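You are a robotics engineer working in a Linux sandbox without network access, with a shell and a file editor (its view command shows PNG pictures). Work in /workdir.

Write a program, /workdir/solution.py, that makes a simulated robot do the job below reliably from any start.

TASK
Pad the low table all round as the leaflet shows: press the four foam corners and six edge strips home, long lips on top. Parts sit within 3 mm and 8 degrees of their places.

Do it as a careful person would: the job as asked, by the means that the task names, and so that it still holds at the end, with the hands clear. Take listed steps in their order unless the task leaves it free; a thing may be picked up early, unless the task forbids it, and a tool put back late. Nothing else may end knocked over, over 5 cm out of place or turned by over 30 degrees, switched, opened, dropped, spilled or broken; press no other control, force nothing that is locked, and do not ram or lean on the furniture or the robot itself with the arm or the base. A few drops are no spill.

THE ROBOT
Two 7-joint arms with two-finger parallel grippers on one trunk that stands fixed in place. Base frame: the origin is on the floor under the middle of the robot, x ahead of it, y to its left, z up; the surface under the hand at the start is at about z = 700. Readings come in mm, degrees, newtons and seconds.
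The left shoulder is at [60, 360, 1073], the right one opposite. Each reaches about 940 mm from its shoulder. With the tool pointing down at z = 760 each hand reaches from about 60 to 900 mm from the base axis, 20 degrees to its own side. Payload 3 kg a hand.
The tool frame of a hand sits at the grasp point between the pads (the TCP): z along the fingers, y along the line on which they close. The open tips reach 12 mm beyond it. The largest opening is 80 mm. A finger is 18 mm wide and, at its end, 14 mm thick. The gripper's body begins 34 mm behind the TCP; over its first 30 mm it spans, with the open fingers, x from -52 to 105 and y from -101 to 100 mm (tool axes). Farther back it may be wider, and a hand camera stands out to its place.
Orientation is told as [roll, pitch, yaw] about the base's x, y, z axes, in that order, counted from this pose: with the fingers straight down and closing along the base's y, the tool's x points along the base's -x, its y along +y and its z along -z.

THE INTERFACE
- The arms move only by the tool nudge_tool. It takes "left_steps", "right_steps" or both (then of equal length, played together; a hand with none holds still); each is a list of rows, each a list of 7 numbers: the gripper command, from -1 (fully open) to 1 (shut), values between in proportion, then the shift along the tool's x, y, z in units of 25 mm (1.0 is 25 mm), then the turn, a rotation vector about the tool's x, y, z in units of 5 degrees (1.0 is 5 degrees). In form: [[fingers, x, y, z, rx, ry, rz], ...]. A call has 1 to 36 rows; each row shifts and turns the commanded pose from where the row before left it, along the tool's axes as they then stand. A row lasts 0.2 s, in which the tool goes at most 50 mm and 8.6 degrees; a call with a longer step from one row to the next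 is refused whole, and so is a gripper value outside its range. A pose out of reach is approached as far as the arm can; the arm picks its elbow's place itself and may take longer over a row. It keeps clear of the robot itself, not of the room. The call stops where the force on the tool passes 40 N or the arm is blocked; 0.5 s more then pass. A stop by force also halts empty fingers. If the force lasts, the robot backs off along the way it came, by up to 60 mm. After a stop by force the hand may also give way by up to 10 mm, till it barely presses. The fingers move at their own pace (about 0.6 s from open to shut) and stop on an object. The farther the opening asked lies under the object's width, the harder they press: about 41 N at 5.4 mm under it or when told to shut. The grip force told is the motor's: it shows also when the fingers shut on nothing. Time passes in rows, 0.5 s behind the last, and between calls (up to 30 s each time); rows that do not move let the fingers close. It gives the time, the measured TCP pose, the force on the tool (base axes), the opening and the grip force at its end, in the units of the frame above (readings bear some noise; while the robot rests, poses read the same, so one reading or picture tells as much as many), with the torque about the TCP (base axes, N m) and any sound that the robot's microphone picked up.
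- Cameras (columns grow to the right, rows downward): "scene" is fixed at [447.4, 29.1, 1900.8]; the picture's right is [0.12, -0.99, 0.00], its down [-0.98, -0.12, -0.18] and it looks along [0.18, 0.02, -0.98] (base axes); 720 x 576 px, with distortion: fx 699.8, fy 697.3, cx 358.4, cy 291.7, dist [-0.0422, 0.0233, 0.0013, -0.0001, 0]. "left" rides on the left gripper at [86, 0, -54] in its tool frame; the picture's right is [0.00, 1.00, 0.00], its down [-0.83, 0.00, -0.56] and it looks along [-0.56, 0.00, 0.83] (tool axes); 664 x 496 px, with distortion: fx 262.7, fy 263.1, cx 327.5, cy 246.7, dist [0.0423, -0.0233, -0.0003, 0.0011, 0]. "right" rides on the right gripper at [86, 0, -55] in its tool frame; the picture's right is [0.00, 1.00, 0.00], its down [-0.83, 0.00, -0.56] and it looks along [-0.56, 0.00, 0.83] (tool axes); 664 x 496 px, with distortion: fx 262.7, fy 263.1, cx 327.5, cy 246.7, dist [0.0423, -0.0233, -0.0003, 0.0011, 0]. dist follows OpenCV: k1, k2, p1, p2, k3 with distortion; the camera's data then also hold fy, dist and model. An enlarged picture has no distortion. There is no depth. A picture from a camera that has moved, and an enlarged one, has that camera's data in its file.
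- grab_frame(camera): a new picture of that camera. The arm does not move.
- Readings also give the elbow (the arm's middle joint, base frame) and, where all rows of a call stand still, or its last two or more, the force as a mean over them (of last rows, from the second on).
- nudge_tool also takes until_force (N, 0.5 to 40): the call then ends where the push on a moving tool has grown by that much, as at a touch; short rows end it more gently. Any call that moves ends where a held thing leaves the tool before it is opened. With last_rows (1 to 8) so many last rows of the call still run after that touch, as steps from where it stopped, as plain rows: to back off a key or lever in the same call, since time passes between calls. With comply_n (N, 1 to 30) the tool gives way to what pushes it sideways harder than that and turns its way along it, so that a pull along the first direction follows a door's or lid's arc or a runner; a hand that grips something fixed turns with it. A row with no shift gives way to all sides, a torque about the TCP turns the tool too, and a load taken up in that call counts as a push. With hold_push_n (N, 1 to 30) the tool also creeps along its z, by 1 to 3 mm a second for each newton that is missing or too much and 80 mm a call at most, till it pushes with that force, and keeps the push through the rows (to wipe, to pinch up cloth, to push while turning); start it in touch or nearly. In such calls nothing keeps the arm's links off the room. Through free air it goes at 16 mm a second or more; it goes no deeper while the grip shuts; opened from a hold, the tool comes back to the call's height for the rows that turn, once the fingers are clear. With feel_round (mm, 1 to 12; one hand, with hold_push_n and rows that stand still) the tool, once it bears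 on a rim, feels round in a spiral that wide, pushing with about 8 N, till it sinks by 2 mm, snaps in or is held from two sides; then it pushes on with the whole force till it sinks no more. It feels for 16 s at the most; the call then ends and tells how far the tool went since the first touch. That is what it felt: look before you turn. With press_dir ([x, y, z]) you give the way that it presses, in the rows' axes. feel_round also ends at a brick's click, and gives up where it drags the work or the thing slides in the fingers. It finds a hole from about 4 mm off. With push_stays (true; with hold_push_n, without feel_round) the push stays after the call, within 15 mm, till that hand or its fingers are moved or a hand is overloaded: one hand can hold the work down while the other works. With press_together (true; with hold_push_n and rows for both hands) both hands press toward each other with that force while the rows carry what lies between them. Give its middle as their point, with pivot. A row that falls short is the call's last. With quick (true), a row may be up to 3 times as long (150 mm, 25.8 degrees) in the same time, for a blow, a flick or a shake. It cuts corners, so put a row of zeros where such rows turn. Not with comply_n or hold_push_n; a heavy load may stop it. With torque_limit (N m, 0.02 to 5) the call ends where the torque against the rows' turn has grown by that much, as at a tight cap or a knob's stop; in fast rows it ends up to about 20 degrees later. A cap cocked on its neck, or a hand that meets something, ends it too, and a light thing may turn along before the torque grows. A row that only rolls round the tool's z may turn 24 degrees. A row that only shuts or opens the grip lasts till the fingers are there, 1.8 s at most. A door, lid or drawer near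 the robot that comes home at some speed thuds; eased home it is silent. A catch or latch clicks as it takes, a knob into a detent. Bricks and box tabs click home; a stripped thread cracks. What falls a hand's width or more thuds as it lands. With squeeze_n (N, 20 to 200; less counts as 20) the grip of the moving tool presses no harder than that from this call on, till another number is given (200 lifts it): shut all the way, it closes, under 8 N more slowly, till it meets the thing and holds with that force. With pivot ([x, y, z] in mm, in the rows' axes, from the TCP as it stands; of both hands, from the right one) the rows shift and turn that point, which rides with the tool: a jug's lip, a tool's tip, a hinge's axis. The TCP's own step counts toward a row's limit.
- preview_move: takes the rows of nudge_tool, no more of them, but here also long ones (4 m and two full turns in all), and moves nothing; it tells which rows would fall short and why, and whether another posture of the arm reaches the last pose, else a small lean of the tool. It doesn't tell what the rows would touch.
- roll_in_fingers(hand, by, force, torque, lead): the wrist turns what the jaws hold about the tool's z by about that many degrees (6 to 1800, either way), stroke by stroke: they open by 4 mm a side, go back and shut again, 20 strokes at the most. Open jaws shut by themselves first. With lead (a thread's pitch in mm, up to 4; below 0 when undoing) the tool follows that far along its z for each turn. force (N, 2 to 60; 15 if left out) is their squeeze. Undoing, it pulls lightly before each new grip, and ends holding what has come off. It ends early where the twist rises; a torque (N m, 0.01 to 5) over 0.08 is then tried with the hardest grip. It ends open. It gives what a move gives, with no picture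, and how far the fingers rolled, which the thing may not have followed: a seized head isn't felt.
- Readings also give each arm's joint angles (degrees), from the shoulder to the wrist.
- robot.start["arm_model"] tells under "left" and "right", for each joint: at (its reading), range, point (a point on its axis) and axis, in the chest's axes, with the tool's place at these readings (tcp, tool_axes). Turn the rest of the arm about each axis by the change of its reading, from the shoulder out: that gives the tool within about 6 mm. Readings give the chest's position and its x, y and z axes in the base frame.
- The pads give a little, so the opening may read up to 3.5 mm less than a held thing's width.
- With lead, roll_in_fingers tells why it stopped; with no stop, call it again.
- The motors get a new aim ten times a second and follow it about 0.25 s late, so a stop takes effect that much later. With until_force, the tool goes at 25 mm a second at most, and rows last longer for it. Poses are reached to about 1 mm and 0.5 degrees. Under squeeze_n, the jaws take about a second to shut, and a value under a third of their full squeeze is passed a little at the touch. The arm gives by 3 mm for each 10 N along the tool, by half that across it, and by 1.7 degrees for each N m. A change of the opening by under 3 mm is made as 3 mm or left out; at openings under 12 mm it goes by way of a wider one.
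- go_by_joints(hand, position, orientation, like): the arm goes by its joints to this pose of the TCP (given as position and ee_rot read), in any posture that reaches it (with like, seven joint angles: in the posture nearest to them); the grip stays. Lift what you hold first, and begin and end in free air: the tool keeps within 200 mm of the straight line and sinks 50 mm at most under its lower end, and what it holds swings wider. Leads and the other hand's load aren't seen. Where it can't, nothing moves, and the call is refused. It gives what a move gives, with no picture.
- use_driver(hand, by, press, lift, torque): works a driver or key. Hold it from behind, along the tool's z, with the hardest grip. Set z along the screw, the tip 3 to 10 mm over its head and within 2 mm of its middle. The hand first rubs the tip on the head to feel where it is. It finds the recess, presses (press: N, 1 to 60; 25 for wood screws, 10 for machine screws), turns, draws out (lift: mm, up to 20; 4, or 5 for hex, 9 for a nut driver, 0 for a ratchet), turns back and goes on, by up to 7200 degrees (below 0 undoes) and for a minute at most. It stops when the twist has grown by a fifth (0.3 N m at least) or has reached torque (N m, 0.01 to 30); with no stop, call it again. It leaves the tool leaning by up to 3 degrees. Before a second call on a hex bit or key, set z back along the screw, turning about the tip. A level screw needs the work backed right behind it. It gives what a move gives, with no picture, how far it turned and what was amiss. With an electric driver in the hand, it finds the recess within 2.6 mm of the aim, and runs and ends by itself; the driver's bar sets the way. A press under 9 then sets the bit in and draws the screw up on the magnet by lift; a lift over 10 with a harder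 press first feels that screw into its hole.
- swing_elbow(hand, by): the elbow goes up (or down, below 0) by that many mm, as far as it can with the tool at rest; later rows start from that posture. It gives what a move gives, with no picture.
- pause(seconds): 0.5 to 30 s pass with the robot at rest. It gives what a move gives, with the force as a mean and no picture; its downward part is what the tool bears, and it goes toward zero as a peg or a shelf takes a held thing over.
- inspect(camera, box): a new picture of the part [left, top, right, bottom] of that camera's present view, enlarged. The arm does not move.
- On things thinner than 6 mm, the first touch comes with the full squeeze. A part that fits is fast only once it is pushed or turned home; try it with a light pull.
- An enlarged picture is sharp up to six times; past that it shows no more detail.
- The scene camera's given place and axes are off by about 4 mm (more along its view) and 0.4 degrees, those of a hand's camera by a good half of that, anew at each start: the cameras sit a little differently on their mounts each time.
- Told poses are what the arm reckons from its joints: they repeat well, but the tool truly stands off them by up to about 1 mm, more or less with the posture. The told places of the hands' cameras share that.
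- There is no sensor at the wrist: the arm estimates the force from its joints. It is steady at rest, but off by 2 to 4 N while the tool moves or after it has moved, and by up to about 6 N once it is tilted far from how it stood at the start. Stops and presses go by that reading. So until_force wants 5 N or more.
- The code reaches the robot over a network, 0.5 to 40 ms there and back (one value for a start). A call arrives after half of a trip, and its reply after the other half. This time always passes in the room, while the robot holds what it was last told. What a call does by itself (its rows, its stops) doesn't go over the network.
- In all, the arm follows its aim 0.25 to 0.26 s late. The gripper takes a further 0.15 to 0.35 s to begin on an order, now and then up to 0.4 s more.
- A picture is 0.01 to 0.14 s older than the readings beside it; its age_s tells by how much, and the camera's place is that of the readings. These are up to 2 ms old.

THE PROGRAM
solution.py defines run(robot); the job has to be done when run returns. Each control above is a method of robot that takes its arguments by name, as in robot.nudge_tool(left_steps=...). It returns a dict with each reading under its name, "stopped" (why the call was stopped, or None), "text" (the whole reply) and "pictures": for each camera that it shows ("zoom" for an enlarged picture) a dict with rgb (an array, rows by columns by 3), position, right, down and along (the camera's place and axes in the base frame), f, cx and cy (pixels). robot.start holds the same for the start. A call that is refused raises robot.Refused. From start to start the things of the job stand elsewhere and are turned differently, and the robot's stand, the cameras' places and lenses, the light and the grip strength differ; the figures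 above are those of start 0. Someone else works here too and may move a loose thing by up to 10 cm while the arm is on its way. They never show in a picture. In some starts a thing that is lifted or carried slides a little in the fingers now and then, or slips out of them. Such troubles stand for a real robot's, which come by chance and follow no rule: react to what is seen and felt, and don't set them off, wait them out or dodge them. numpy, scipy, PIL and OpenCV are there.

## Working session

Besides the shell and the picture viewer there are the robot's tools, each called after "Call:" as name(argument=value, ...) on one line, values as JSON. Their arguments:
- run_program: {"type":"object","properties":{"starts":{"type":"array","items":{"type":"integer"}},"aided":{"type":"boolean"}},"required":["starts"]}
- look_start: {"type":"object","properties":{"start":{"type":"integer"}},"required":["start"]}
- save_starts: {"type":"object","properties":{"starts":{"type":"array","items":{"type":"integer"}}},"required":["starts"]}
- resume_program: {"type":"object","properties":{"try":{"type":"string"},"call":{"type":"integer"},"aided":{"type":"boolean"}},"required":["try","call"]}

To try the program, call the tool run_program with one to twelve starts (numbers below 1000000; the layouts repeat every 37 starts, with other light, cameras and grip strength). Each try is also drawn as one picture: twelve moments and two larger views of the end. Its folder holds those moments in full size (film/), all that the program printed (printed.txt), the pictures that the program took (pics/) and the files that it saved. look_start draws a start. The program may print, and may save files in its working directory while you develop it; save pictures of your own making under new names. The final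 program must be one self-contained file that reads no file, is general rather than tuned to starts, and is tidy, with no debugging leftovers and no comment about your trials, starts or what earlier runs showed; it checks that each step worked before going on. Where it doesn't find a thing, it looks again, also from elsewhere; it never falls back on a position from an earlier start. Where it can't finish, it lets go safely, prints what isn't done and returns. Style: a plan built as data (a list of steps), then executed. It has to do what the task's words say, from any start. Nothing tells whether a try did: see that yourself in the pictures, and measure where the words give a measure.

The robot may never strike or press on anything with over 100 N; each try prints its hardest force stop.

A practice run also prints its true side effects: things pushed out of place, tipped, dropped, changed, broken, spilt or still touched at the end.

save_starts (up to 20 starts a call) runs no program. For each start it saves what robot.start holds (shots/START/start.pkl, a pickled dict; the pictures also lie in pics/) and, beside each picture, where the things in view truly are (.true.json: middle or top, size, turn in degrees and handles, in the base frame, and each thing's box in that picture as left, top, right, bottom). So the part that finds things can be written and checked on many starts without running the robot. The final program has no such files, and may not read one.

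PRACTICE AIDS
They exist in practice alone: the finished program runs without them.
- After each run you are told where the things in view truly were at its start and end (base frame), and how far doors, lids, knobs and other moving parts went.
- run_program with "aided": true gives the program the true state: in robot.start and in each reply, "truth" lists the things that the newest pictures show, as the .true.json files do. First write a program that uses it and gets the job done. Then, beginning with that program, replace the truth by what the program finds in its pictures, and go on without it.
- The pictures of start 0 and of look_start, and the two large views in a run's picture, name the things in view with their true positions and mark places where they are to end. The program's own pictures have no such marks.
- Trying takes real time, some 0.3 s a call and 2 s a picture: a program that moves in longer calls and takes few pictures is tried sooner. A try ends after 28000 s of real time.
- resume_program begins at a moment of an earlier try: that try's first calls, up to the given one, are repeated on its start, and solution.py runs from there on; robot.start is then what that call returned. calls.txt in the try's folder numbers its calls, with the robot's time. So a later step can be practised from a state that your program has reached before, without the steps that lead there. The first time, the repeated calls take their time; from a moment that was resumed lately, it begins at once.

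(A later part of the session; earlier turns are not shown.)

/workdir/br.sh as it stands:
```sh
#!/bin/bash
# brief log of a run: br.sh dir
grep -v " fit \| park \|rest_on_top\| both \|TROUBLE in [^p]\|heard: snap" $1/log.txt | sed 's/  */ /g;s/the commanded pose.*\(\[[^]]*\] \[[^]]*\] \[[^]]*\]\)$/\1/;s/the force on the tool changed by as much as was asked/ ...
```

Call:
run_program(starts=[25,51,72,100,101,102,103,106,107,108,112,113], aided=true)

```text
start 25: the program ran to its end; ended at 1140 s after 858 calls; force stops 0; side effects: none; picture: runs/050_start25/film.png
truly, at the start (base frame, mm): low table middle [661.0, 76.0, 788.0], turned 150.0 degrees; foam corner piece middle [618.0, 355.0, 732.0], turned 41.0 degrees; foam corner piece middle [617.0, -206.0, 732.0], turned 44.0 degrees; foam corner piece middle [617.0, -304.0, 732.0], turned 47.0 degrees; foam corner piece middle [616.0, 449.0, 732.0], turned 50.0 degrees; foam edge strip middle [711.0, 415.0, 732.0], turned -88.0 degrees; foam edge strip middle [711.0, -255.0, 732.0], turned -93.0 degrees; foam edge strip middle [783.0, 415.0, 732.0], turned -91.0 degrees; foam edge strip middle [783.0, -255.0, 732.0], turned -88.0 degrees; foam edge strip middle [855.0, 415.0, 732.0], turned -93.0 degrees; foam edge strip middle [855.0, -255.0, 732.0], turned -91.0 degrees
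truly, at the end (base frame, mm): low table middle [665.0, 80.0, 788.0], turned 149.0 degrees; foam corner piece middle [450.0, 74.0, 839.0], turned -75.0 degrees; foam corner piece middle [760.0, -109.0, 855.0], turned 15.0 degrees; foam corner piece middle [870.0, 80.0, 871.0], turned 105.0 degrees; foam corner piece middle [560.0, 263.0, 856.0], turned -165.0 degrees; foam edge strip middle [497.0, 173.0, 847.0], turned -120.0 degrees; foam edge strip middle [661.0, -62.0, 849.0], turned -31.0 degrees; foam edge strip middle [781.0, 144.0, 867.0], turned 149.0 degrees; foam edge strip middle [539.0, 10.0, 843.0], turned -31.0 degrees; foam edge strip middle [659.0, 215.0, 861.0], turned 149.0 degrees; foam edge strip middle [824.0, -20.0, 863.0], turned 60.0 degrees; spare corner guard middle [609.0, -539.0, 719.0], turned -134.0 degrees; sponge middle [572.0, -435.0, 716.0]; guard tray middle [655.0, -595.0, 717.0], turned -90.0 degrees; spare corner guard middle [702.0, -653.0, 719.0], turned 44.0 degrees; spray bottle middle [840.0, -645.0, 835.0], turned 80.0 degrees
truly, parts that move: spray bottle trigger turns from 0 (shut) to 20 (open) degrees: -0 at the start, -0 to -0 on the way, -0 at the end
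press on one corner of the second long side: the corner is not in the fingers
press on one corner of the second long side: stopped in row 8 (right hand): the held thing left the tool; the commanded pose is now the measured one
press on the other corner of the second long side: the corner is not where it was

start 51: the program ran to its end; ended at 2280 s after 1486 calls; force stops 0; side effects: none; picture: runs/050_start51/film.png
truly, at the start (base frame, mm): low table middle [710.0, -20.0, 788.0], turned -90.0 degrees; foam corner piece middle [618.0, 255.0, 732.0], turned 41.0 degrees; foam corner piece middle [617.0, -306.0, 732.0], turned 44.0 degrees; foam corner piece middle [617.0, -404.0, 732.0], turned 47.0 degrees; foam corner piece middle [616.0, 349.0, 732.0], turned 50.0 degrees; foam edge strip middle [711.0, 315.0, 732.0], turned -88.0 degrees; foam edge strip middle [711.0, -355.0, 732.0], turned -93.0 degrees; foam edge strip middle [783.0, 315.0, 732.0], turned -91.0 degrees; foam edge strip middle [783.0, -355.0, 732.0], turned -88.0 degrees; foam edge strip middle [855.0, 315.0, 732.0], turned -93.0 degrees; foam edge strip middle [855.0, -355.0, 732.0], turned -91.0 degrees; sponge middle [572.0, -535.0, 716.0]
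truly, at the end (base frame, mm): low table middle [716.0, -23.0, 788.0], turned -89.0 degrees; foam corner piece middle [602.0, 155.0, 855.0], turned -134.0 degrees; foam corner piece middle [611.0, -206.0, 855.0], turned -44.0 degrees; foam corner piece middle [830.0, -200.0, 855.0], turned 46.0 degrees; foam corner piece middle [822.0, 160.0, 855.0], turned 136.0 degrees; foam edge strip middle [712.0, 167.0, 855.0], turned -179.0 degrees; foam edge strip middle [599.0, -96.0, 855.0], turned -89.0 degrees; foam edge strip middle [595.0, 45.0, 855.0], turned -89.0 degrees; foam edge strip middle [834.0, 50.0, 855.0], turned 91.0 degrees; foam edge strip middle [721.0, -213.0, 855.0], turned 1.0 degrees; foam edge strip middle [837.0, -91.0, 855.0], turned 91.0 degrees; sponge middle [572.0, -535.0, 716.0]; spare corner guard middle [609.0, -639.0, 719.0], turned -134.0 degrees; guard tray middle [655.0, -695.0, 717.0], turned -90.0 degrees
truly, parts that move: spray bottle trigger turns from 0 (shut) to 20 (open) degrees: -0 at the start, -0 to -0 on the way, -0 at the end
press on one corner of the first long side: the corner has slid in the fingers
press on the other corner of the first long side: the corner is not in the fingers
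press on the strip of one short side: stopped in row 4 (left hand): the held thing left the tool; the commanded pose is now the measured one
press on the strip of one short side: the table is not where it was
the strip of the other short side: the strip is not in the fingers
press on the strip of the other short side: the strip has come off the edge
press on the strip of the other short side: stopped in row 28 (right hand): the held thing left the tool; the commanded pose is now the measured one
press on the strip of the other short side: the fingers do not get round the strip
press on the strip of the other short side: stopped in row 25 (right hand): the held thing left the tool; the commanded pose is now the measured one
press on the other strip of the second long side: stopped in row 20 (right hand): the held thing left the tool; the commanded pose is now the measured one
press on the other strip of the second long side: the strip is not in the fingers
put the table back: the hands have fallen short

start 72: the program ran to its end; ended at 1345 s after 954 calls; force stops 0; side effects: none; picture: runs/050_start72/film.png
truly, at the start (base frame, mm): low table middle [710.0, 80.0, 788.0], turned -90.0 degrees; foam corner piece middle [618.0, 355.0, 732.0], turned 41.0 degrees; foam corner piece middle [617.0, -206.0, 732.0], turned 44.0 degrees; foam corner piece middle [617.0, -304.0, 732.0], turned 47.0 degrees; foam corner piece middle [616.0, 449.0, 732.0], turned 50.0 degrees; foam edge strip middle [711.0, 415.0, 732.0], turned -88.0 degrees; foam edge strip middle [711.0, -255.0, 732.0], turned -93.0 degrees; foam edge strip middle [783.0, 415.0, 732.0], turned -91.0 degrees; foam edge strip middle [783.0, -255.0, 732.0], turned -88.0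 degrees; foam edge strip middle [855.0, 415.0, 732.0], turned -93.0 degrees; foam edge strip middle [855.0, -255.0, 732.0], turned -91.0 degrees
truly, at the end (base frame, mm): low table middle [708.0, 77.0, 788.0], turned -90.0 degrees; foam corner piece middle [817.0, 258.0, 855.0], turned 135.0 degrees; foam corner piece middle [818.0, -102.0, 855.0], turned 45.0 degrees; foam corner piece middle [598.0, -103.0, 855.0], turned -45.0 degrees; foam corner piece middle [597.0, 257.0, 855.0], turned -135.0 degrees; foam edge strip middle [707.0, 267.0, 855.0], turned -180.0 degrees; foam edge strip middle [708.0, -112.0, 855.0], turned 0.0 degrees; foam edge strip middle [588.0, 148.0, 855.0], turned -90.0 degrees; foam edge strip middle [588.0, 7.0, 855.0], turned -90.0 degrees; foam edge strip middle [827.0, 148.0, 855.0], turned 90.0 degrees; foam edge strip middle [827.0, 7.0, 855.0], turned 90.0 degrees; spray bottle trigger middle [833.0, -681.0, 925.0], turned to -0.0 degrees (shut 0.0, open 20.0); spare corner guard middle [609.0, -539.0, 719.0], turned -134.0 degrees; sponge middle [572.0, -435.0, 716.0]; guard tray middle [655.0, -595.0, 717.0], turned -90.0 degrees; spare corner guard middle [702.0, -653.0, 719.0], turned 44.0 degrees
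truly, parts that move: spray bottle trigger turns from 0 (shut) to 20 (open) degrees: -0 at the start, -0 to -0 on the way, -0 at the end
one strip of the second long side: the strip is not in the fingers
press on one strip of the second long side: the strip has come off the edge

start 100: the program ran to its end; ended at 1060 s after 676 calls; force stops 0; side effects: none; picture: runs/050_start100/film.png
truly, at the start (base frame, mm): low table middle [532.0, 159.0, 780.0], turned -179.0 degrees; foam corner piece middle [568.0, 355.0, 732.0], turned 41.0 degrees; foam corner piece middle [567.0, -206.0, 732.0], turned 44.0 degrees; foam corner piece middle [567.0, -304.0, 732.0], turned 47.0 degrees; foam corner piece middle [566.0, 449.0, 732.0], turned 50.0 degrees; foam edge strip middle [661.0, 415.0, 732.0], turned -88.0 degrees; foam edge strip middle [661.0, -255.0, 732.0], turned -93.0 degrees; foam edge strip middle [733.0, 415.0, 732.0], turned -91.0 degrees; foam edge strip middle [733.0, -255.0, 732.0], turned -88.0 degrees; foam edge strip middle [805.0, 415.0, 732.0], turned -93.0 degrees; foam edge strip middle [805.0, -255.0, 732.0], turned -91.0 degrees
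truly, at the end (base frame, mm): low table middle [555.0, 61.0, 780.0], turned -160.0 degrees; foam corner piece middle [682.0, 226.0, 857.0], turned 155.0 degrees; foam corner piece middle [422.0, -106.0, 837.0], turned -25.0 degrees; foam corner piece middle [759.0, 20.0, 857.0], turned 66.0 degrees; foam corner piece middle [632.0, 140.0, 876.0], turned 148.0 degrees; foam edge strip middle [661.0, 415.0, 732.0], turned -88.0 degrees; foam edge strip middle [682.0, -255.0, 726.0], turned -93.0 degrees; foam edge strip middle [733.0, 415.0, 732.0], turned -91.0 degrees; foam edge strip middle [733.0, -255.0, 732.0], turned -88.0 degrees; foam edge strip middle [528.0, -77.0, 843.0], turned 20.0 degrees; foam edge strip middle [659.0, -27.0, 851.0], turned 20.0 degrees; spare corner guard middle [559.0, -539.0, 719.0], turned -134.0 degrees; sponge middle [522.0, -435.0, 716.0]; guard tray middle [605.0, -595.0, 717.0], turned -90.0 degrees; spray bottle middle [790.0, -645.0, 835.0], turned 80.0 degrees; spare corner guard middle [652.0, -653.0, 719.0], turned 44.0 degrees
truly, parts that move: spray bottle trigger turns from 0 (shut) to 20 (open) degrees: -0 at the start, -0 to -0 on the way, -0 at the end
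press on one strip of the first long side: stopped in row 4 (right hand): the held thing left the tool; the commanded pose is now the measured one
press on the other strip of the first long side: the fingers do not get round the strip
press on the other strip of the first long side: the fingers do not get round the strip
press on one corner of the second long side: stopped in row 24 (left hand): the held thing left the tool; the commanded pose is now the measured one
press on the other corner of the second long side: no corner can be brought there
press on the other corner of the second long side: no corner can be brought there
press on the other corner of the second long side: no corner can be brought there
press on the other corner of the second long side: no corner can be brought there
press on the other corner of the second long side: no corner can be brought there
press on the other corner of the second long side: no corner can be brought there
press on the other corner of the second long side: no corner can be brought there
press on the other corner of the second long side: no corner can be brought there
press on the other corner of the second long side: no corner can be brought there
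press on the other corner of the second long side: no corner can be brought there
press on the other corner of the second long side: no corner can be brought there
press on the other corner of the second long side: no corner can be brought there
Not done: press on the other corner of the second long side; press on the strip of one short side; press on the strip of the other short side; press on one strip of the second long side; press on the other strip of the second long side; put the table back; look the padding over; take the hands away

start 101: the program ran to its end; ended at 1229 s after 897 calls; force stops 0; side effects: none; picture: runs/050_start101/film.png
truly, at the start (base frame, mm): low table middle [626.0, 193.0, 780.0], turned -5.0 degrees; foam corner piece middle [618.0, 405.0, 732.0], turned 41.0 degrees; foam corner piece middle [617.0, -156.0, 732.0], turned 44.0 degrees; foam corner piece middle [617.0, -254.0, 732.0], turned 47.0 degrees; foam corner piece middle [616.0, 499.0, 732.0], turned 50.0 degrees; foam edge strip middle [711.0, 465.0, 732.0], turned -88.0 degrees; foam edge strip middle [711.0, -205.0, 732.0], turned -93.0 degrees; foam edge strip middle [783.0, 465.0, 732.0], turned -91.0 degrees; foam edge strip middle [783.0, -205.0, 732.0], turned -88.0 degrees; foam edge strip middle [855.0, 465.0, 732.0], turned -93.0 degrees; foam edge strip middle [855.0, -205.0, 732.0], turned -91.0 degrees
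truly, at the end (base frame, mm): low table middle [630.0, 192.0, 780.0], turned -5.0 degrees; foam corner piece middle [816.0, 285.0, 857.0], turned 130.0 degrees; foam corner piece middle [438.0, 99.0, 837.0], turned -50.0 degrees; foam corner piece middle [796.0, 67.0, 857.0], turned 40.0 degrees; foam corner piece middle [457.0, 318.0, 837.0], turned -140.0 degrees; foam edge strip middle [815.0, 175.0, 858.0], turned 85.0 degrees; foam edge strip middle [686.0, 67.0, 851.0], turned -5.0 degrees; foam edge strip middle [438.0, 209.0, 837.0], turned -95.0 degrees; foam edge strip middle [546.0, 80.0, 843.0], turned -5.0 degrees; foam edge strip middle [708.0, 305.0, 851.0], turned 175.0 degrees; foam edge strip middle [567.0, 318.0, 843.0], turned 175.0 degrees; spray bottle trigger middle [834.0, -631.0, 925.0], turned to -0.0 degrees (shut 0.0, open 20.0); spare corner guard middle [609.0, -489.0, 719.0], turned -134.0 degrees; sponge middle [572.0, -385.0, 716.0]; guard tray middle [655.0, -545.0, 717.0], turned -90.0 degrees; spare corner guard middle [702.0, -603.0, 719.0], turned 44.0 degrees
truly, parts that move: spray bottle trigger turns from 0 (shut) to 20 (open) degrees: -0 at the start, -0 to -0 on the way, -0 at the end
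press on the strip of the other short side: the strip is not where it was

start 102: the program ran to its end; ended at 996 s after 733 calls; force stops 0; side effects: none; picture: runs/050_start102/film.png
truly, at the start (base frame, mm): low table middle [570.0, 72.0, 781.0], turned 85.0 degrees; foam corner piece middle [618.0, 355.0, 732.0], turned 41.0 degrees; foam corner piece middle [617.0, -206.0, 732.0], turned 44.0 degrees; foam corner piece middle [617.0, -304.0, 732.0], turned 47.0 degrees; foam corner piece middle [616.0, 449.0, 732.0], turned 50.0 degrees; foam edge strip middle [711.0, 415.0, 732.0], turned -88.0 degrees; foam edge strip middle [711.0, -255.0, 732.0], turned -93.0 degrees; foam edge strip middle [783.0, 415.0, 732.0], turned -91.0 degrees; foam edge strip middle [783.0, -255.0, 732.0], turned -88.0 degrees; foam edge strip middle [855.0, 415.0, 732.0], turned -93.0 degrees; foam edge strip middle [855.0, -255.0, 732.0], turned -91.0 degrees
truly, at the end (base frame, mm): low table middle [536.0, 75.0, 781.0], turned 72.0 degrees; foam corner piece middle [689.0, 215.0, 858.0], turned 117.0 degrees; foam corner piece middle [369.0, -60.0, 837.0], turned -63.0 degrees; foam corner piece middle [576.0, -128.0, 861.0], turned 27.0 degrees; foam corner piece middle [482.0, 283.0, 835.0], turned -153.0 degrees; foam edge strip middle [588.0, 258.0, 846.0], turned 162.0 degrees; foam edge strip middle [620.0, -26.0, 861.0], turned 72.0 degrees; foam edge strip middle [394.0, 48.0, 835.0], turned -108.0 degrees; foam edge strip middle [470.0, -103.0, 849.0], turned -18.0 degrees; foam edge strip middle [664.0, 108.0, 860.0], turned 72.0 degrees; foam edge strip middle [438.0, 182.0, 834.0], turned -108.0 degrees; spray bottle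 trigger middle [833.0, -681.0, 925.0], turned to -0.0 degrees (shut 0.0, open 20.0); spare corner guard middle [609.0, -539.0, 719.0], turned -134.0 degrees; sponge middle [572.0, -435.0, 716.0]; guard tray middle [655.0, -595.0, 717.0], turned -90.0 degrees; spare corner guard middle [702.0, -653.0, 719.0], turned 44.0 degrees
truly, parts that move: spray bottle trigger turns from 0 (shut) to 20 (open) degrees: -0 at the start, -0 to -0 on the way, -0 at the end
press on the other corner of the second long side: the corner is not in the fingers

start 103: the program ran to its end; ended at 1855 s after 1205 calls; force stops 0; side effects: none; picture: runs/050_start103/film.png
truly, at the start (base frame, mm): low table middle [608.0, 128.0, 788.0], turned -92.0 degrees; foam corner piece middle [568.0, 405.0, 732.0], turned 41.0 degrees; foam corner piece middle [567.0, -156.0, 732.0], turned 44.0 degrees; foam corner piece middle [567.0, -254.0, 732.0], turned 47.0 degrees; foam corner piece middle [566.0, 499.0, 732.0], turned 50.0 degrees; foam edge strip middle [661.0, 465.0, 732.0], turned -88.0 degrees; foam edge strip middle [661.0, -205.0, 732.0], turned -93.0 degrees; foam edge strip middle [733.0, 465.0, 732.0], turned -91.0 degrees; foam edge strip middle [733.0, -205.0, 732.0], turned -88.0 degrees; foam edge strip middle [805.0, 465.0, 732.0], turned -93.0 degrees; foam edge strip middle [805.0, -205.0, 732.0], turned -91.0 degrees; sponge middle [522.0, -385.0, 716.0]
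truly, at the end (base frame, mm): low table middle [609.0, 128.0, 788.0], turned -92.0 degrees; foam corner piece middle [493.0, -49.0, 855.0], turned -47.0 degrees; foam corner piece middle [504.0, 312.0, 855.0], turned -137.0 degrees; foam corner piece middle [713.0, -55.0, 855.0], turned 43.0 degrees; foam corner piece middle [724.0, 305.0, 855.0], turned 133.0 degrees; foam edge strip middle [730.0, 195.0, 855.0], turned 88.0 degrees; foam edge strip middle [614.0, 318.0, 855.0], turned 178.0 degrees; foam edge strip middle [487.0, 61.0, 855.0], turned -92.0 degrees; foam edge strip middle [603.0, -62.0, 855.0], turned -2.0 degrees; foam edge strip middle [726.0, 54.0, 855.0], turned 88.0 degrees; foam edge strip middle [491.0, 202.0, 855.0], turned -92.0 degrees; spray bottle trigger middle [784.0, -631.0, 925.0], turned to -0.0 degrees (shut 0.0, open 20.0); spare corner guard middle [559.0, -489.0, 719.0], turned -134.0 degrees; guard tray middle [605.0, -545.0, 717.0], turned -90.0 degrees; spray bottle middle [790.0, -595.0, 835.0], turned 80.0 degrees; sponge middle [522.0, -385.0, 716.0]
truly, parts that move: spray bottle trigger turns from 0 (shut) to 20 (open) degrees: -0 at the start, -0 to -0 on the way, -0 at the end
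press on one corner of the first long side: the corner is not where it was
press on the other corner of the second long side: the hands have fallen short
press on the other corner of the second long side: stopped in row 25 (right hand): the held thing left the tool; the commanded pose is now the measured one
press on the other corner of the second long side: stopped in row 8 (right hand): the held thing left the tool; the commanded pose is now the measured one
press on the other corner of the second long side: the corner has slid in the fingers
press on the strip of one short side: stopped in row 3 (left hand): the held thing left the tool; the commanded pose is now the measured one
press on the strip of one short side: stopped in row 3 (left hand): the held thing left the tool; the commanded pose is now the measured one
press on the other strip of the second long side: the strip is not in the fingers

start 106: the program ran to its end; ended at 1260 s after 942 calls; force stops 0; side effects: none; picture: runs/050_start106/film.png
truly, at the start (base frame, mm): low table middle [692.0, 174.0, 788.0], turned -11.0 degrees; foam corner piece middle [618.0, 455.0, 732.0], turned 41.0 degrees; foam corner piece middle [617.0, -106.0, 732.0], turned 44.0 degrees; foam corner piece middle [617.0, -204.0, 732.0], turned 47.0 degrees; foam corner piece middle [616.0, 549.0, 732.0], turned 50.0 degrees; foam edge strip middle [711.0, 515.0, 732.0], turned -88.0 degrees; foam edge strip middle [711.0, -155.0, 732.0], turned -93.0 degrees; foam edge strip middle [783.0, 515.0, 732.0], turned -91.0 degrees; foam edge strip middle [783.0, -155.0, 732.0], turned -88.0 degrees; foam edge strip middle [855.0, 515.0, 732.0], turned -93.0 degrees; foam edge strip middle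 [855.0, -155.0, 732.0], turned -91.0 degrees; sponge middle [572.0, -335.0, 716.0]
truly, at the end (base frame, mm): low table middle [693.0, 174.0, 788.0], turned -11.0 degrees; foam corner piece middle [891.0, 247.0, 855.0], turned 124.0 degrees; foam corner piece middle [849.0, 32.0, 855.0], turned 34.0 degrees; foam corner piece middle [495.0, 101.0, 855.0], turned -56.0 degrees; foam corner piece middle [537.0, 316.0, 855.0], turned -146.0 degrees; foam edge strip middle [879.0, 138.0, 855.0], turned 79.0 degrees; foam edge strip middle [739.0, 43.0, 855.0], turned -11.0 degrees; foam edge strip middle [785.0, 278.0, 855.0], turned 169.0 degrees; foam edge strip middle [601.0, 70.0, 855.0], turned -11.0 degrees; foam edge strip middle [647.0, 305.0, 855.0], turned 169.0 degrees; foam edge strip middle [507.0, 210.0, 855.0], turned -101.0 degrees; spray bottle trigger middle [834.0, -581.0, 925.0], turned to -0.0 degrees (shut 0.0, open 20.0); spare corner guard middle [609.0, -439.0, 719.0], turned -134.0 degrees; guard tray middle [655.0, -495.0, 717.0], turned -90.0 degrees; spare corner guard middle [702.0, -553.0, 719.0], turned 44.0 degrees; sponge middle [572.0, -335.0, 716.0]
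truly, parts that move: spray bottle trigger turns from 0 (shut) to 20 (open) degrees: -0 at the start, -0 to -0 on the way, -0 at the end
press on the other corner of the second long side: the corner has slid in the fingers
press on the strip of one short side: stopped in row 12 (left hand): the held thing left the tool; the commanded pose is now the measured one
press on one strip of the second long side: stopped in row 3 (left hand): the held thing left the tool; the commanded pose is now the measured one

start 107: the program ran to its end; ended at 988 s after 753 calls; force stops 0; side effects: none; picture: runs/050_start107/film.png
truly, at the start (base frame, mm): low table middle [629.0, -70.0, 788.0], turned 174.0 degrees; foam corner piece middle [568.0, 255.0, 732.0], turned 41.0 degrees; foam corner piece middle [567.0, -306.0, 732.0], turned 44.0 degrees; foam corner piece middle [567.0, -404.0, 732.0], turned 47.0 degrees; foam corner piece middle [566.0, 349.0, 732.0], turned 50.0 degrees; foam edge strip middle [661.0, 315.0, 732.0], turned -88.0 degrees; foam edge strip middle [661.0, -355.0, 732.0], turned -93.0 degrees; foam edge strip middle [733.0, 315.0, 732.0], turned -91.0 degrees; foam edge strip middle [733.0, -355.0, 732.0], turned -88.0 degrees; foam edge strip middle [805.0, 315.0, 732.0], turned -93.0 degrees; foam edge strip middle [805.0, -355.0, 732.0], turned -91.0 degrees
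truly, at the end (base frame, mm): low table middle [629.0, -71.0, 788.0], turned 174.0 degrees; foam corner piece middle [460.0, 56.0, 855.0], turned -141.0 degrees; foam corner piece middle [439.0, -163.0, 855.0], turned -51.0 degrees; foam corner piece middle [797.0, -198.0, 855.0], turned 39.0 degrees; foam corner piece middle [819.0, 21.0, 855.0], turned 129.0 degrees; foam edge strip middle [440.0, -53.0, 855.0], turned -96.0 degrees; foam edge strip middle [687.0, -197.0, 855.0], turned -6.0 degrees; foam edge strip middle [710.0, 41.0, 855.0], turned 174.0 degrees; foam edge strip middle [547.0, -183.0, 855.0], turned -6.0 degrees; foam edge strip middle [570.0, 55.0, 855.0], turned 174.0 degrees; foam edge strip middle [818.0, -89.0, 855.0], turned 84.0 degrees; sponge middle [522.0, -535.0, 716.0]; spare corner guard middle [559.0, -639.0, 719.0], turned -134.0 degrees; guard tray middle [605.0, -695.0, 717.0], turned -90.0 degrees; spray bottle middle [790.0, -745.0, 835.0], turned 80.0 degrees; spare corner guard middle [652.0, -753.0, 719.0], turned 44.0 degrees
truly, parts that move: spray bottle trigger turns from 0 (shut) to 20 (open) degrees: -0 at the start, -0 to -0 on the way, -0 at the end
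press on the other corner of the first long side: the corner is not where it was

start 108: the program ran to its end; ended at 1369 s after 970 calls; force stops 0; side effects: none; picture: runs/050_start108/film.png
truly, at the start (base frame, mm): low table middle [668.0, 37.0, 788.0], turned -3.0 degrees; foam corner piece middle [568.0, 355.0, 732.0], turned 41.0 degrees; foam corner piece middle [567.0, -206.0, 732.0], turned 44.0 degrees; foam corner piece middle [567.0, -304.0, 732.0], turned 47.0 degrees; foam corner piece middle [566.0, 449.0, 732.0], turned 50.0 degrees; foam edge strip middle [661.0, 415.0, 732.0], turned -88.0 degrees; foam edge strip middle [661.0, -255.0, 732.0], turned -93.0 degrees; foam edge strip middle [733.0, 415.0, 732.0], turned -91.0 degrees; foam edge strip middle [733.0, -255.0, 732.0], turned -88.0 degrees; foam edge strip middle [805.0, 415.0, 732.0], turned -93.0 degrees; foam edge strip middle [805.0, -255.0, 732.0], turned -91.0 degrees
truly, at the end (base frame, mm): low table middle [672.0, 35.0, 788.0], turned -4.0 degrees; foam corner piece middle [858.0, 133.0, 855.0], turned 131.0 degrees; foam corner piece middle [485.0, -64.0, 855.0], turned -49.0 degrees; foam corner piece middle [845.0, -86.0, 855.0], turned 41.0 degrees; foam corner piece middle [498.0, 155.0, 855.0], turned -139.0 degrees; foam edge strip middle [608.0, 158.0, 855.0], turned 176.0 degrees; foam edge strip middle [735.0, -89.0, 855.0], turned -4.0 degrees; foam edge strip middle [861.0, 23.0, 855.0], turned 86.0 degrees; foam edge strip middle [594.0, -80.0, 855.0], turned -4.0 degrees; foam edge strip middle [749.0, 149.0, 855.0], turned 176.0 degrees; foam edge strip middle [482.0, 46.0, 855.0], turned -94.0 degrees; spare corner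 guard middle [559.0, -539.0, 719.0], turned -134.0 degrees; sponge middle [522.0, -435.0, 716.0]; guard tray middle [605.0, -595.0, 717.0], turned -90.0 degrees; spray bottle middle [790.0, -645.0, 835.0], turned 80.0 degrees; spare corner guard middle [652.0, -653.0, 719.0], turned 44.0 degrees
truly, parts that move: spray bottle trigger turns from 0 (shut) to 20 (open) degrees: -0 at the start, -0 to -0 on the way, -0 at the end
press on the strip of one short side: the strip is not where it was
press on the other strip of the second long side: the strip is not in the fingers
press on the other strip of the second long side: the strip is not in the fingers
press on the other strip of the second long side: the table is not where it was
put the table back: the table is not where it was

start 112: the program ran to its end; ended at 1157 s after 843 calls; force stops 0; side effects: none; picture: runs/050_start112/film.png
truly, at the start (base frame, mm): low table middle [583.0, 67.0, 782.0], turned 8.0 degrees; foam corner piece middle [568.0, 305.0, 732.0], turned 41.0 degrees; foam corner piece middle [567.0, -256.0, 732.0], turned 44.0 degrees; foam corner piece middle [567.0, -354.0, 732.0], turned 47.0 degrees; foam corner piece middle [566.0, 399.0, 732.0], turned 50.0 degrees; foam edge strip middle [661.0, 365.0, 732.0], turned -88.0 degrees; foam edge strip middle [661.0, -305.0, 732.0], turned -93.0 degrees; foam edge strip middle [733.0, 365.0, 732.0], turned -91.0 degrees; foam edge strip middle [733.0, -305.0, 732.0], turned -88.0 degrees; foam edge strip middle [805.0, 365.0, 732.0], turned -93.0 degrees; foam edge strip middle [805.0, -305.0, 732.0], turned -91.0 degrees; sponge middle [522.0, -485.0, 716.0]
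truly, at the end (base frame, mm): low table middle [580.0, 65.0, 780.0], turned 6.0 degrees; foam corner piece middle [410.0, -65.0, 837.0], turned -39.0 degrees; foam corner piece middle [743.0, 193.0, 857.0], turned 141.0 degrees; foam corner piece middle [385.0, 153.0, 837.0], turned -129.0 degrees; foam corner piece middle [767.0, -25.0, 857.0], turned 51.0 degrees; foam edge strip middle [765.0, 85.0, 858.0], turned 96.0 degrees; foam edge strip middle [388.0, 43.0, 837.0], turned -84.0 degrees; foam edge strip middle [633.0, 191.0, 851.0], turned -174.0 degrees; foam edge strip middle [520.0, -62.0, 843.0], turned 6.0 degrees; foam edge strip middle [493.0, 175.0, 843.0], turned -174.0 degrees; foam edge strip middle [660.0, -46.0, 851.0], turned 6.0 degrees; sponge middle [522.0, -485.0, 716.0]; spare corner guard middle [559.0, -589.0, 719.0], turned -134.0 degrees; guard tray middle [605.0, -645.0, 717.0], turned -90.0 degrees; spray bottle middle [790.0, -695.0, 835.0], turned 80.0 degrees; spare corner guard middle [652.0, -703.0, 719.0], turned 44.0 degrees
truly, parts that move: spray bottle trigger turns from 0 (shut) to 20 (open) degrees: -0 at the start, -0 to -0 on the way, -0 at the end
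press on one corner of the second long side: the corner is not where it was

start 113: the program ran to its end; ended at 1254 s after 779 calls; force stops 0; side effects: none; picture: runs/050_start113/film.png
truly, at the start (base frame, mm): low table middle [678.0, 41.0, 788.0], turned 91.0 degrees; foam corner piece middle [568.0, 305.0, 732.0], turned 41.0 degrees; foam corner piece middle [567.0, -256.0, 732.0], turned 44.0 degrees; foam corner piece middle [567.0, -354.0, 732.0], turned 47.0 degrees; foam corner piece middle [566.0, 399.0, 732.0], turned 50.0 degrees; foam edge strip middle [661.0, 365.0, 732.0], turned -88.0 degrees; foam edge strip middle [661.0, -305.0, 732.0], turned -93.0 degrees; foam edge strip middle [733.0, 365.0, 732.0], turned -91.0 degrees; foam edge strip middle [733.0, -305.0, 732.0], turned -88.0 degrees; foam edge strip middle [805.0, 365.0, 732.0], turned -93.0 degrees; foam edge strip middle [805.0, -305.0, 732.0], turned -91.0 degrees
truly, at the end (base frame, mm): low table middle [543.0, 46.0, 781.0], turned 93.0 degrees; foam corner piece middle [654.0, -128.0, 861.0], turned 48.0 degrees; foam corner piece middle [609.0, -84.0, 879.0], turned 53.0 degrees; foam corner piece middle [436.0, -139.0, 837.0], turned -42.0 degrees; foam corner piece middle [417.0, 221.0, 835.0], turned -132.0 degrees; foam edge strip middle [661.0, 365.0, 732.0], turned -88.0 degrees; foam edge strip middle [685.0, -237.0, 726.0], turned -99.0 degrees; foam edge strip middle [733.0, 365.0, 732.0], turned -91.0 degrees; foam edge strip middle [413.0, 111.0, 834.0], turned -87.0 degrees; foam edge strip middle [476.0, 0.0, 864.0], turned -61.0 degrees; foam edge strip middle [421.0, -30.0, 835.0], turned -87.0 degrees; sponge middle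 [522.0, -485.0, 716.0]; spare corner guard middle [559.0, -589.0, 719.0], turned -134.0 degrees; guard tray middle [605.0, -645.0, 717.0], turned -90.0 degrees; spray bottle middle [790.0, -695.0, 835.0], turned 80.0 degrees; spare corner guard middle [652.0, -703.0, 719.0], turned 44.0 degrees
truly, parts that move: spray bottle trigger turns from 0 (shut) to 20 (open) degrees: -0 at the start, -0 to -0 on the way, -0 at the end
one strip of the first long side: the table has moved
press on one strip of the first long side: the strip has slid in the fingers
one strip of the first long side: the strip has tipped in the fingers
press on one strip of the first long side: the strip has slid in the fingers
press on one strip of the first long side: stopped in row 8 (left hand): the held thing left the tool; the commanded pose is now the measured one
press on the other strip of the first long side: the strip is not where it was
one corner of the second long side: the corner is not in the fingers
press on one corner of the second long side: the corner has come off the edge
press on the other corner of the second long side: no corner can be brought there
press on the other corner of the second long side: no corner can be brought there
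press on the other corner of the second long side: no corner can be brought there
press on the other corner of the second long side: no corner can be brought there
press on the other corner of the second long side: no corner can be brought there
press on the other corner of the second long side: no corner can be brought there
press on the other corner of the second long side: no corner can be brought there
press on the other corner of the second long side: no corner can be brought there
press on the other corner of the second long side: no corner can be brought there
press on the other corner of the second long side: no corner can be brought there
press on the other corner of the second long side: no corner can be brought there
press on the other corner of the second long side: no corner can be brought there
Not done: press on the other corner of the second long side; press on the strip of one short side; press on the strip of the other short side; press on one strip of the second long side; press on the other strip of the second long side; put the table back; look the padding over; take the hands away
```

```bash
cd /workdir && cp -r src src_050 && W=200 ./br.sh runs/050_start100 | grep -n "second long side" | head -3; W=200 ./br.sh runs/050_start100 | sed -n '/pad one corner second/,$p' | head -48; echo ======; W=200 ./br.sh runs/050_start113 | sed -n '/pad one corner second/,$p' | head -60
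```

```text
68:#382 t=542 pad one corner second long side
77:#428 t=610 pad one corner second long side
85:#497 t=691 pad the other corner second long side
#382 t=542 pad one corner second long side
 #382 choose left [567.1 449. 733.2] grip 4 
 #385 examine True err [ 1. -0.9 0.1] dyaw -0.5 tilt 0.5/90 0.98 0.0 0.06 0.59
 #400 close_on short [ 0. 0. -0.4] [-1.3 -0.8 2.2]
 #401 stopped in row 1 (left hand): the held thing left the tool; [-0.6, -1.0, -0.9] [0.2, 1.6, -1.4] [562. 443.1 748. ]
 #405 stopped in row 24 (left hand): the held thing left the tool; [-2.7, -2.1, -0.8] [-0.7, 0.4, -1.6] [656.3 172.3 952. ]
 TROUBLE in pad stopped in row 24 (left hand): the held thing left the tool; the commanded pose is now the measured one
#408 t=577 recover
#412 t=581 search
#428 t=610 pad one corner second long side
 #428 choose left [568.5 355.2 731.5] grip 8 
 #431 examine True err [ 0.4 -1. 0.1] dyaw -0.4 tilt 0.2/90 0.98 0.01 0.04 0.71
 #444 close_on short [ 0.1 -0. -0.5] [-0.2 0.2 -0.8]
 #450 take_places block 2 err [1.2 1.3 2.3] dyaw 0.5 tilt 3.6/3
 #473 line_up aside 0.0
 #491 push_home True past 1.0 F -2.27 [-1.3 3. 2.3] hold [-1.4 -1. 0.5] curve -12:4 -11:4 -9:4 -8:4 -6:4 -5:4 -3:4 -1:4 -1:5 0:8 1:6 1:5 1:2
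 #491 push_on aside 0.0
#497 t=691 pad the other corner second long side
 TROUBLE in pad no corner can be brought there
#497 t=691 recover
#497 t=691 search
#513 t=721 pad the other corner second long side
 TROUBLE in pad no corner can be brought there
#513 t=721 recover
#513 t=721 search
#529 t=754 pad the other corner second long side
 TROUBLE in pad no corner can be brought there
#529 t=754 recover
#529 t=754 search
#545 t=787 pad the other corner second long side
 TROUBLE in pad no corner can be brought there
#545 t=787 recover
#545 t=787 search
#561 t=820 pad the other corner second long side
 TROUBLE in pad no corner can be brought there
#561 t=820 recover
#561 t=820 search
#577 t=853 pad the other corner second long side
 TROUBLE in pad no corner can be brought there
#577 t=853 recover
#577 t=853 search
#593 t=886 pad the other corner second long side
 TROUBLE in pad no corner can be brought there
#593 t=886 recover
#593 t=886 search
#609 t=918 pad the other corner second long side
 TROUBLE in pad no corner can be brought there
#609 t=918 recover
======
#439 t=627 pad one corner second long side
 #441 by joints [-16.5 -5.1 0.8 123.2 0.2 62.1 -80.6] 633.9
 #441 choose right [ 568.9 -258. 734.3] grip 23 
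 #444 examine True err [-1.3 -0.2 0. ] dyaw 0.3 tilt 0.6/90 0.94 0.0 0.07 0.44
 #452 close_on short [ 0. -0. -0.3] [-0.4 -0.3 0.2]
 #458 take_places block 2 err [ 0.9 -0. 0.8] dyaw -0.0 tilt 6.6/6
 #459 stopped in row 2 (right hand): the held thing left the tool; [-1.1, 0.9, -0.9] [-0.2, 0.5, 1.4] [627.6 -96.2 950.6]
 TROUBLE in push_on the corner is not in the fingers
 TROUBLE in pad the corner has come off the edge
#481 t=689 recover
#483 t=691 search
#499 t=721 pad one corner second long side
 #499 choose left [567.6 304.9 731.8] grip 0 RELAY
 #502 examine True err [ 0.5 -1.1 -0.7] dyaw -0.3 tilt 0.6/90 0.98 0.01 0.06 0.61
 #513 close_on short [-0. 0.1 -0.6] [ 1.2 0. -0.8]
#515 t=752 set_down 
 #519 stopped in row 11 (left hand): touch; [] [-0.9, 1.8, -0.9] [-0.7, -0.9, 0.1]
 #527 choose right [531.6 119.5 871. ] grip 7 
 #531 examine True err [-1.3 -0.4 -0.6] dyaw 0.6 tilt 3.5/85 0.89 0.04 0.05 0.55
 #542 close_on short [-0. 0. 0.] [-0.9 -0.4 0.9]
 #548 take_places block 2 err [ 0.9 -0.3 1.2] dyaw -0.1 tilt 6.5/6
 #572 line_up aside 0.0
 #589 push_home True past 0.05 F -2.84 [ 2.9 -0.8 1.9] hold [-3.1 0.7 -1.4] curve -9:1 -8:0 -7:1 -5:2 -5:4 -4:5 -2:5 -2:6 0:5 0:3
 #589 push_on aside 0.0
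#600 t=854 pad the other corner second long side
 TROUBLE in pad no corner can be brought there
#601 t=858 recover
#601 t=858 search
#617 t=891 pad the other corner second long side
 TROUBLE in pad no corner can be brought there
#617 t=891 recover
#617 t=891 search
#633 t=928 pad the other corner second long side
 TROUBLE in pad no corner can be brought there
#633 t=928 recover
#633 t=928 search
#649 t=963 pad the other corner second long side
 TROUBLE in pad no corner can be brought there
#649 t=963 recover
#649 t=963 search
#665 t=998 pad the other corner second long side
 TROUBLE in pad no corner can be brought there
#665 t=998 recover
#665 t=998 search
#681 t=1033 pad the other corner second long side
 TROUBLE in pad no corner can be brought there
#681 t=1033 recover
#681 t=1033 search
#697 t=1068 pad the other corner second long side
 TROUBLE in pad no corner can be brought there
#697 t=1068 recover
#697 t=1068 search
#713 t=1102 pad the other corner second long side
 TROUBLE in pad no corner can be brought there
#713 t=1102 recover
#713 t=1102 search
#729 t=1137 pad the other corner second long side
 TROUBLE in pad no corner can be brought there
#729 t=1137 recover
#729 t=1137 search
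```

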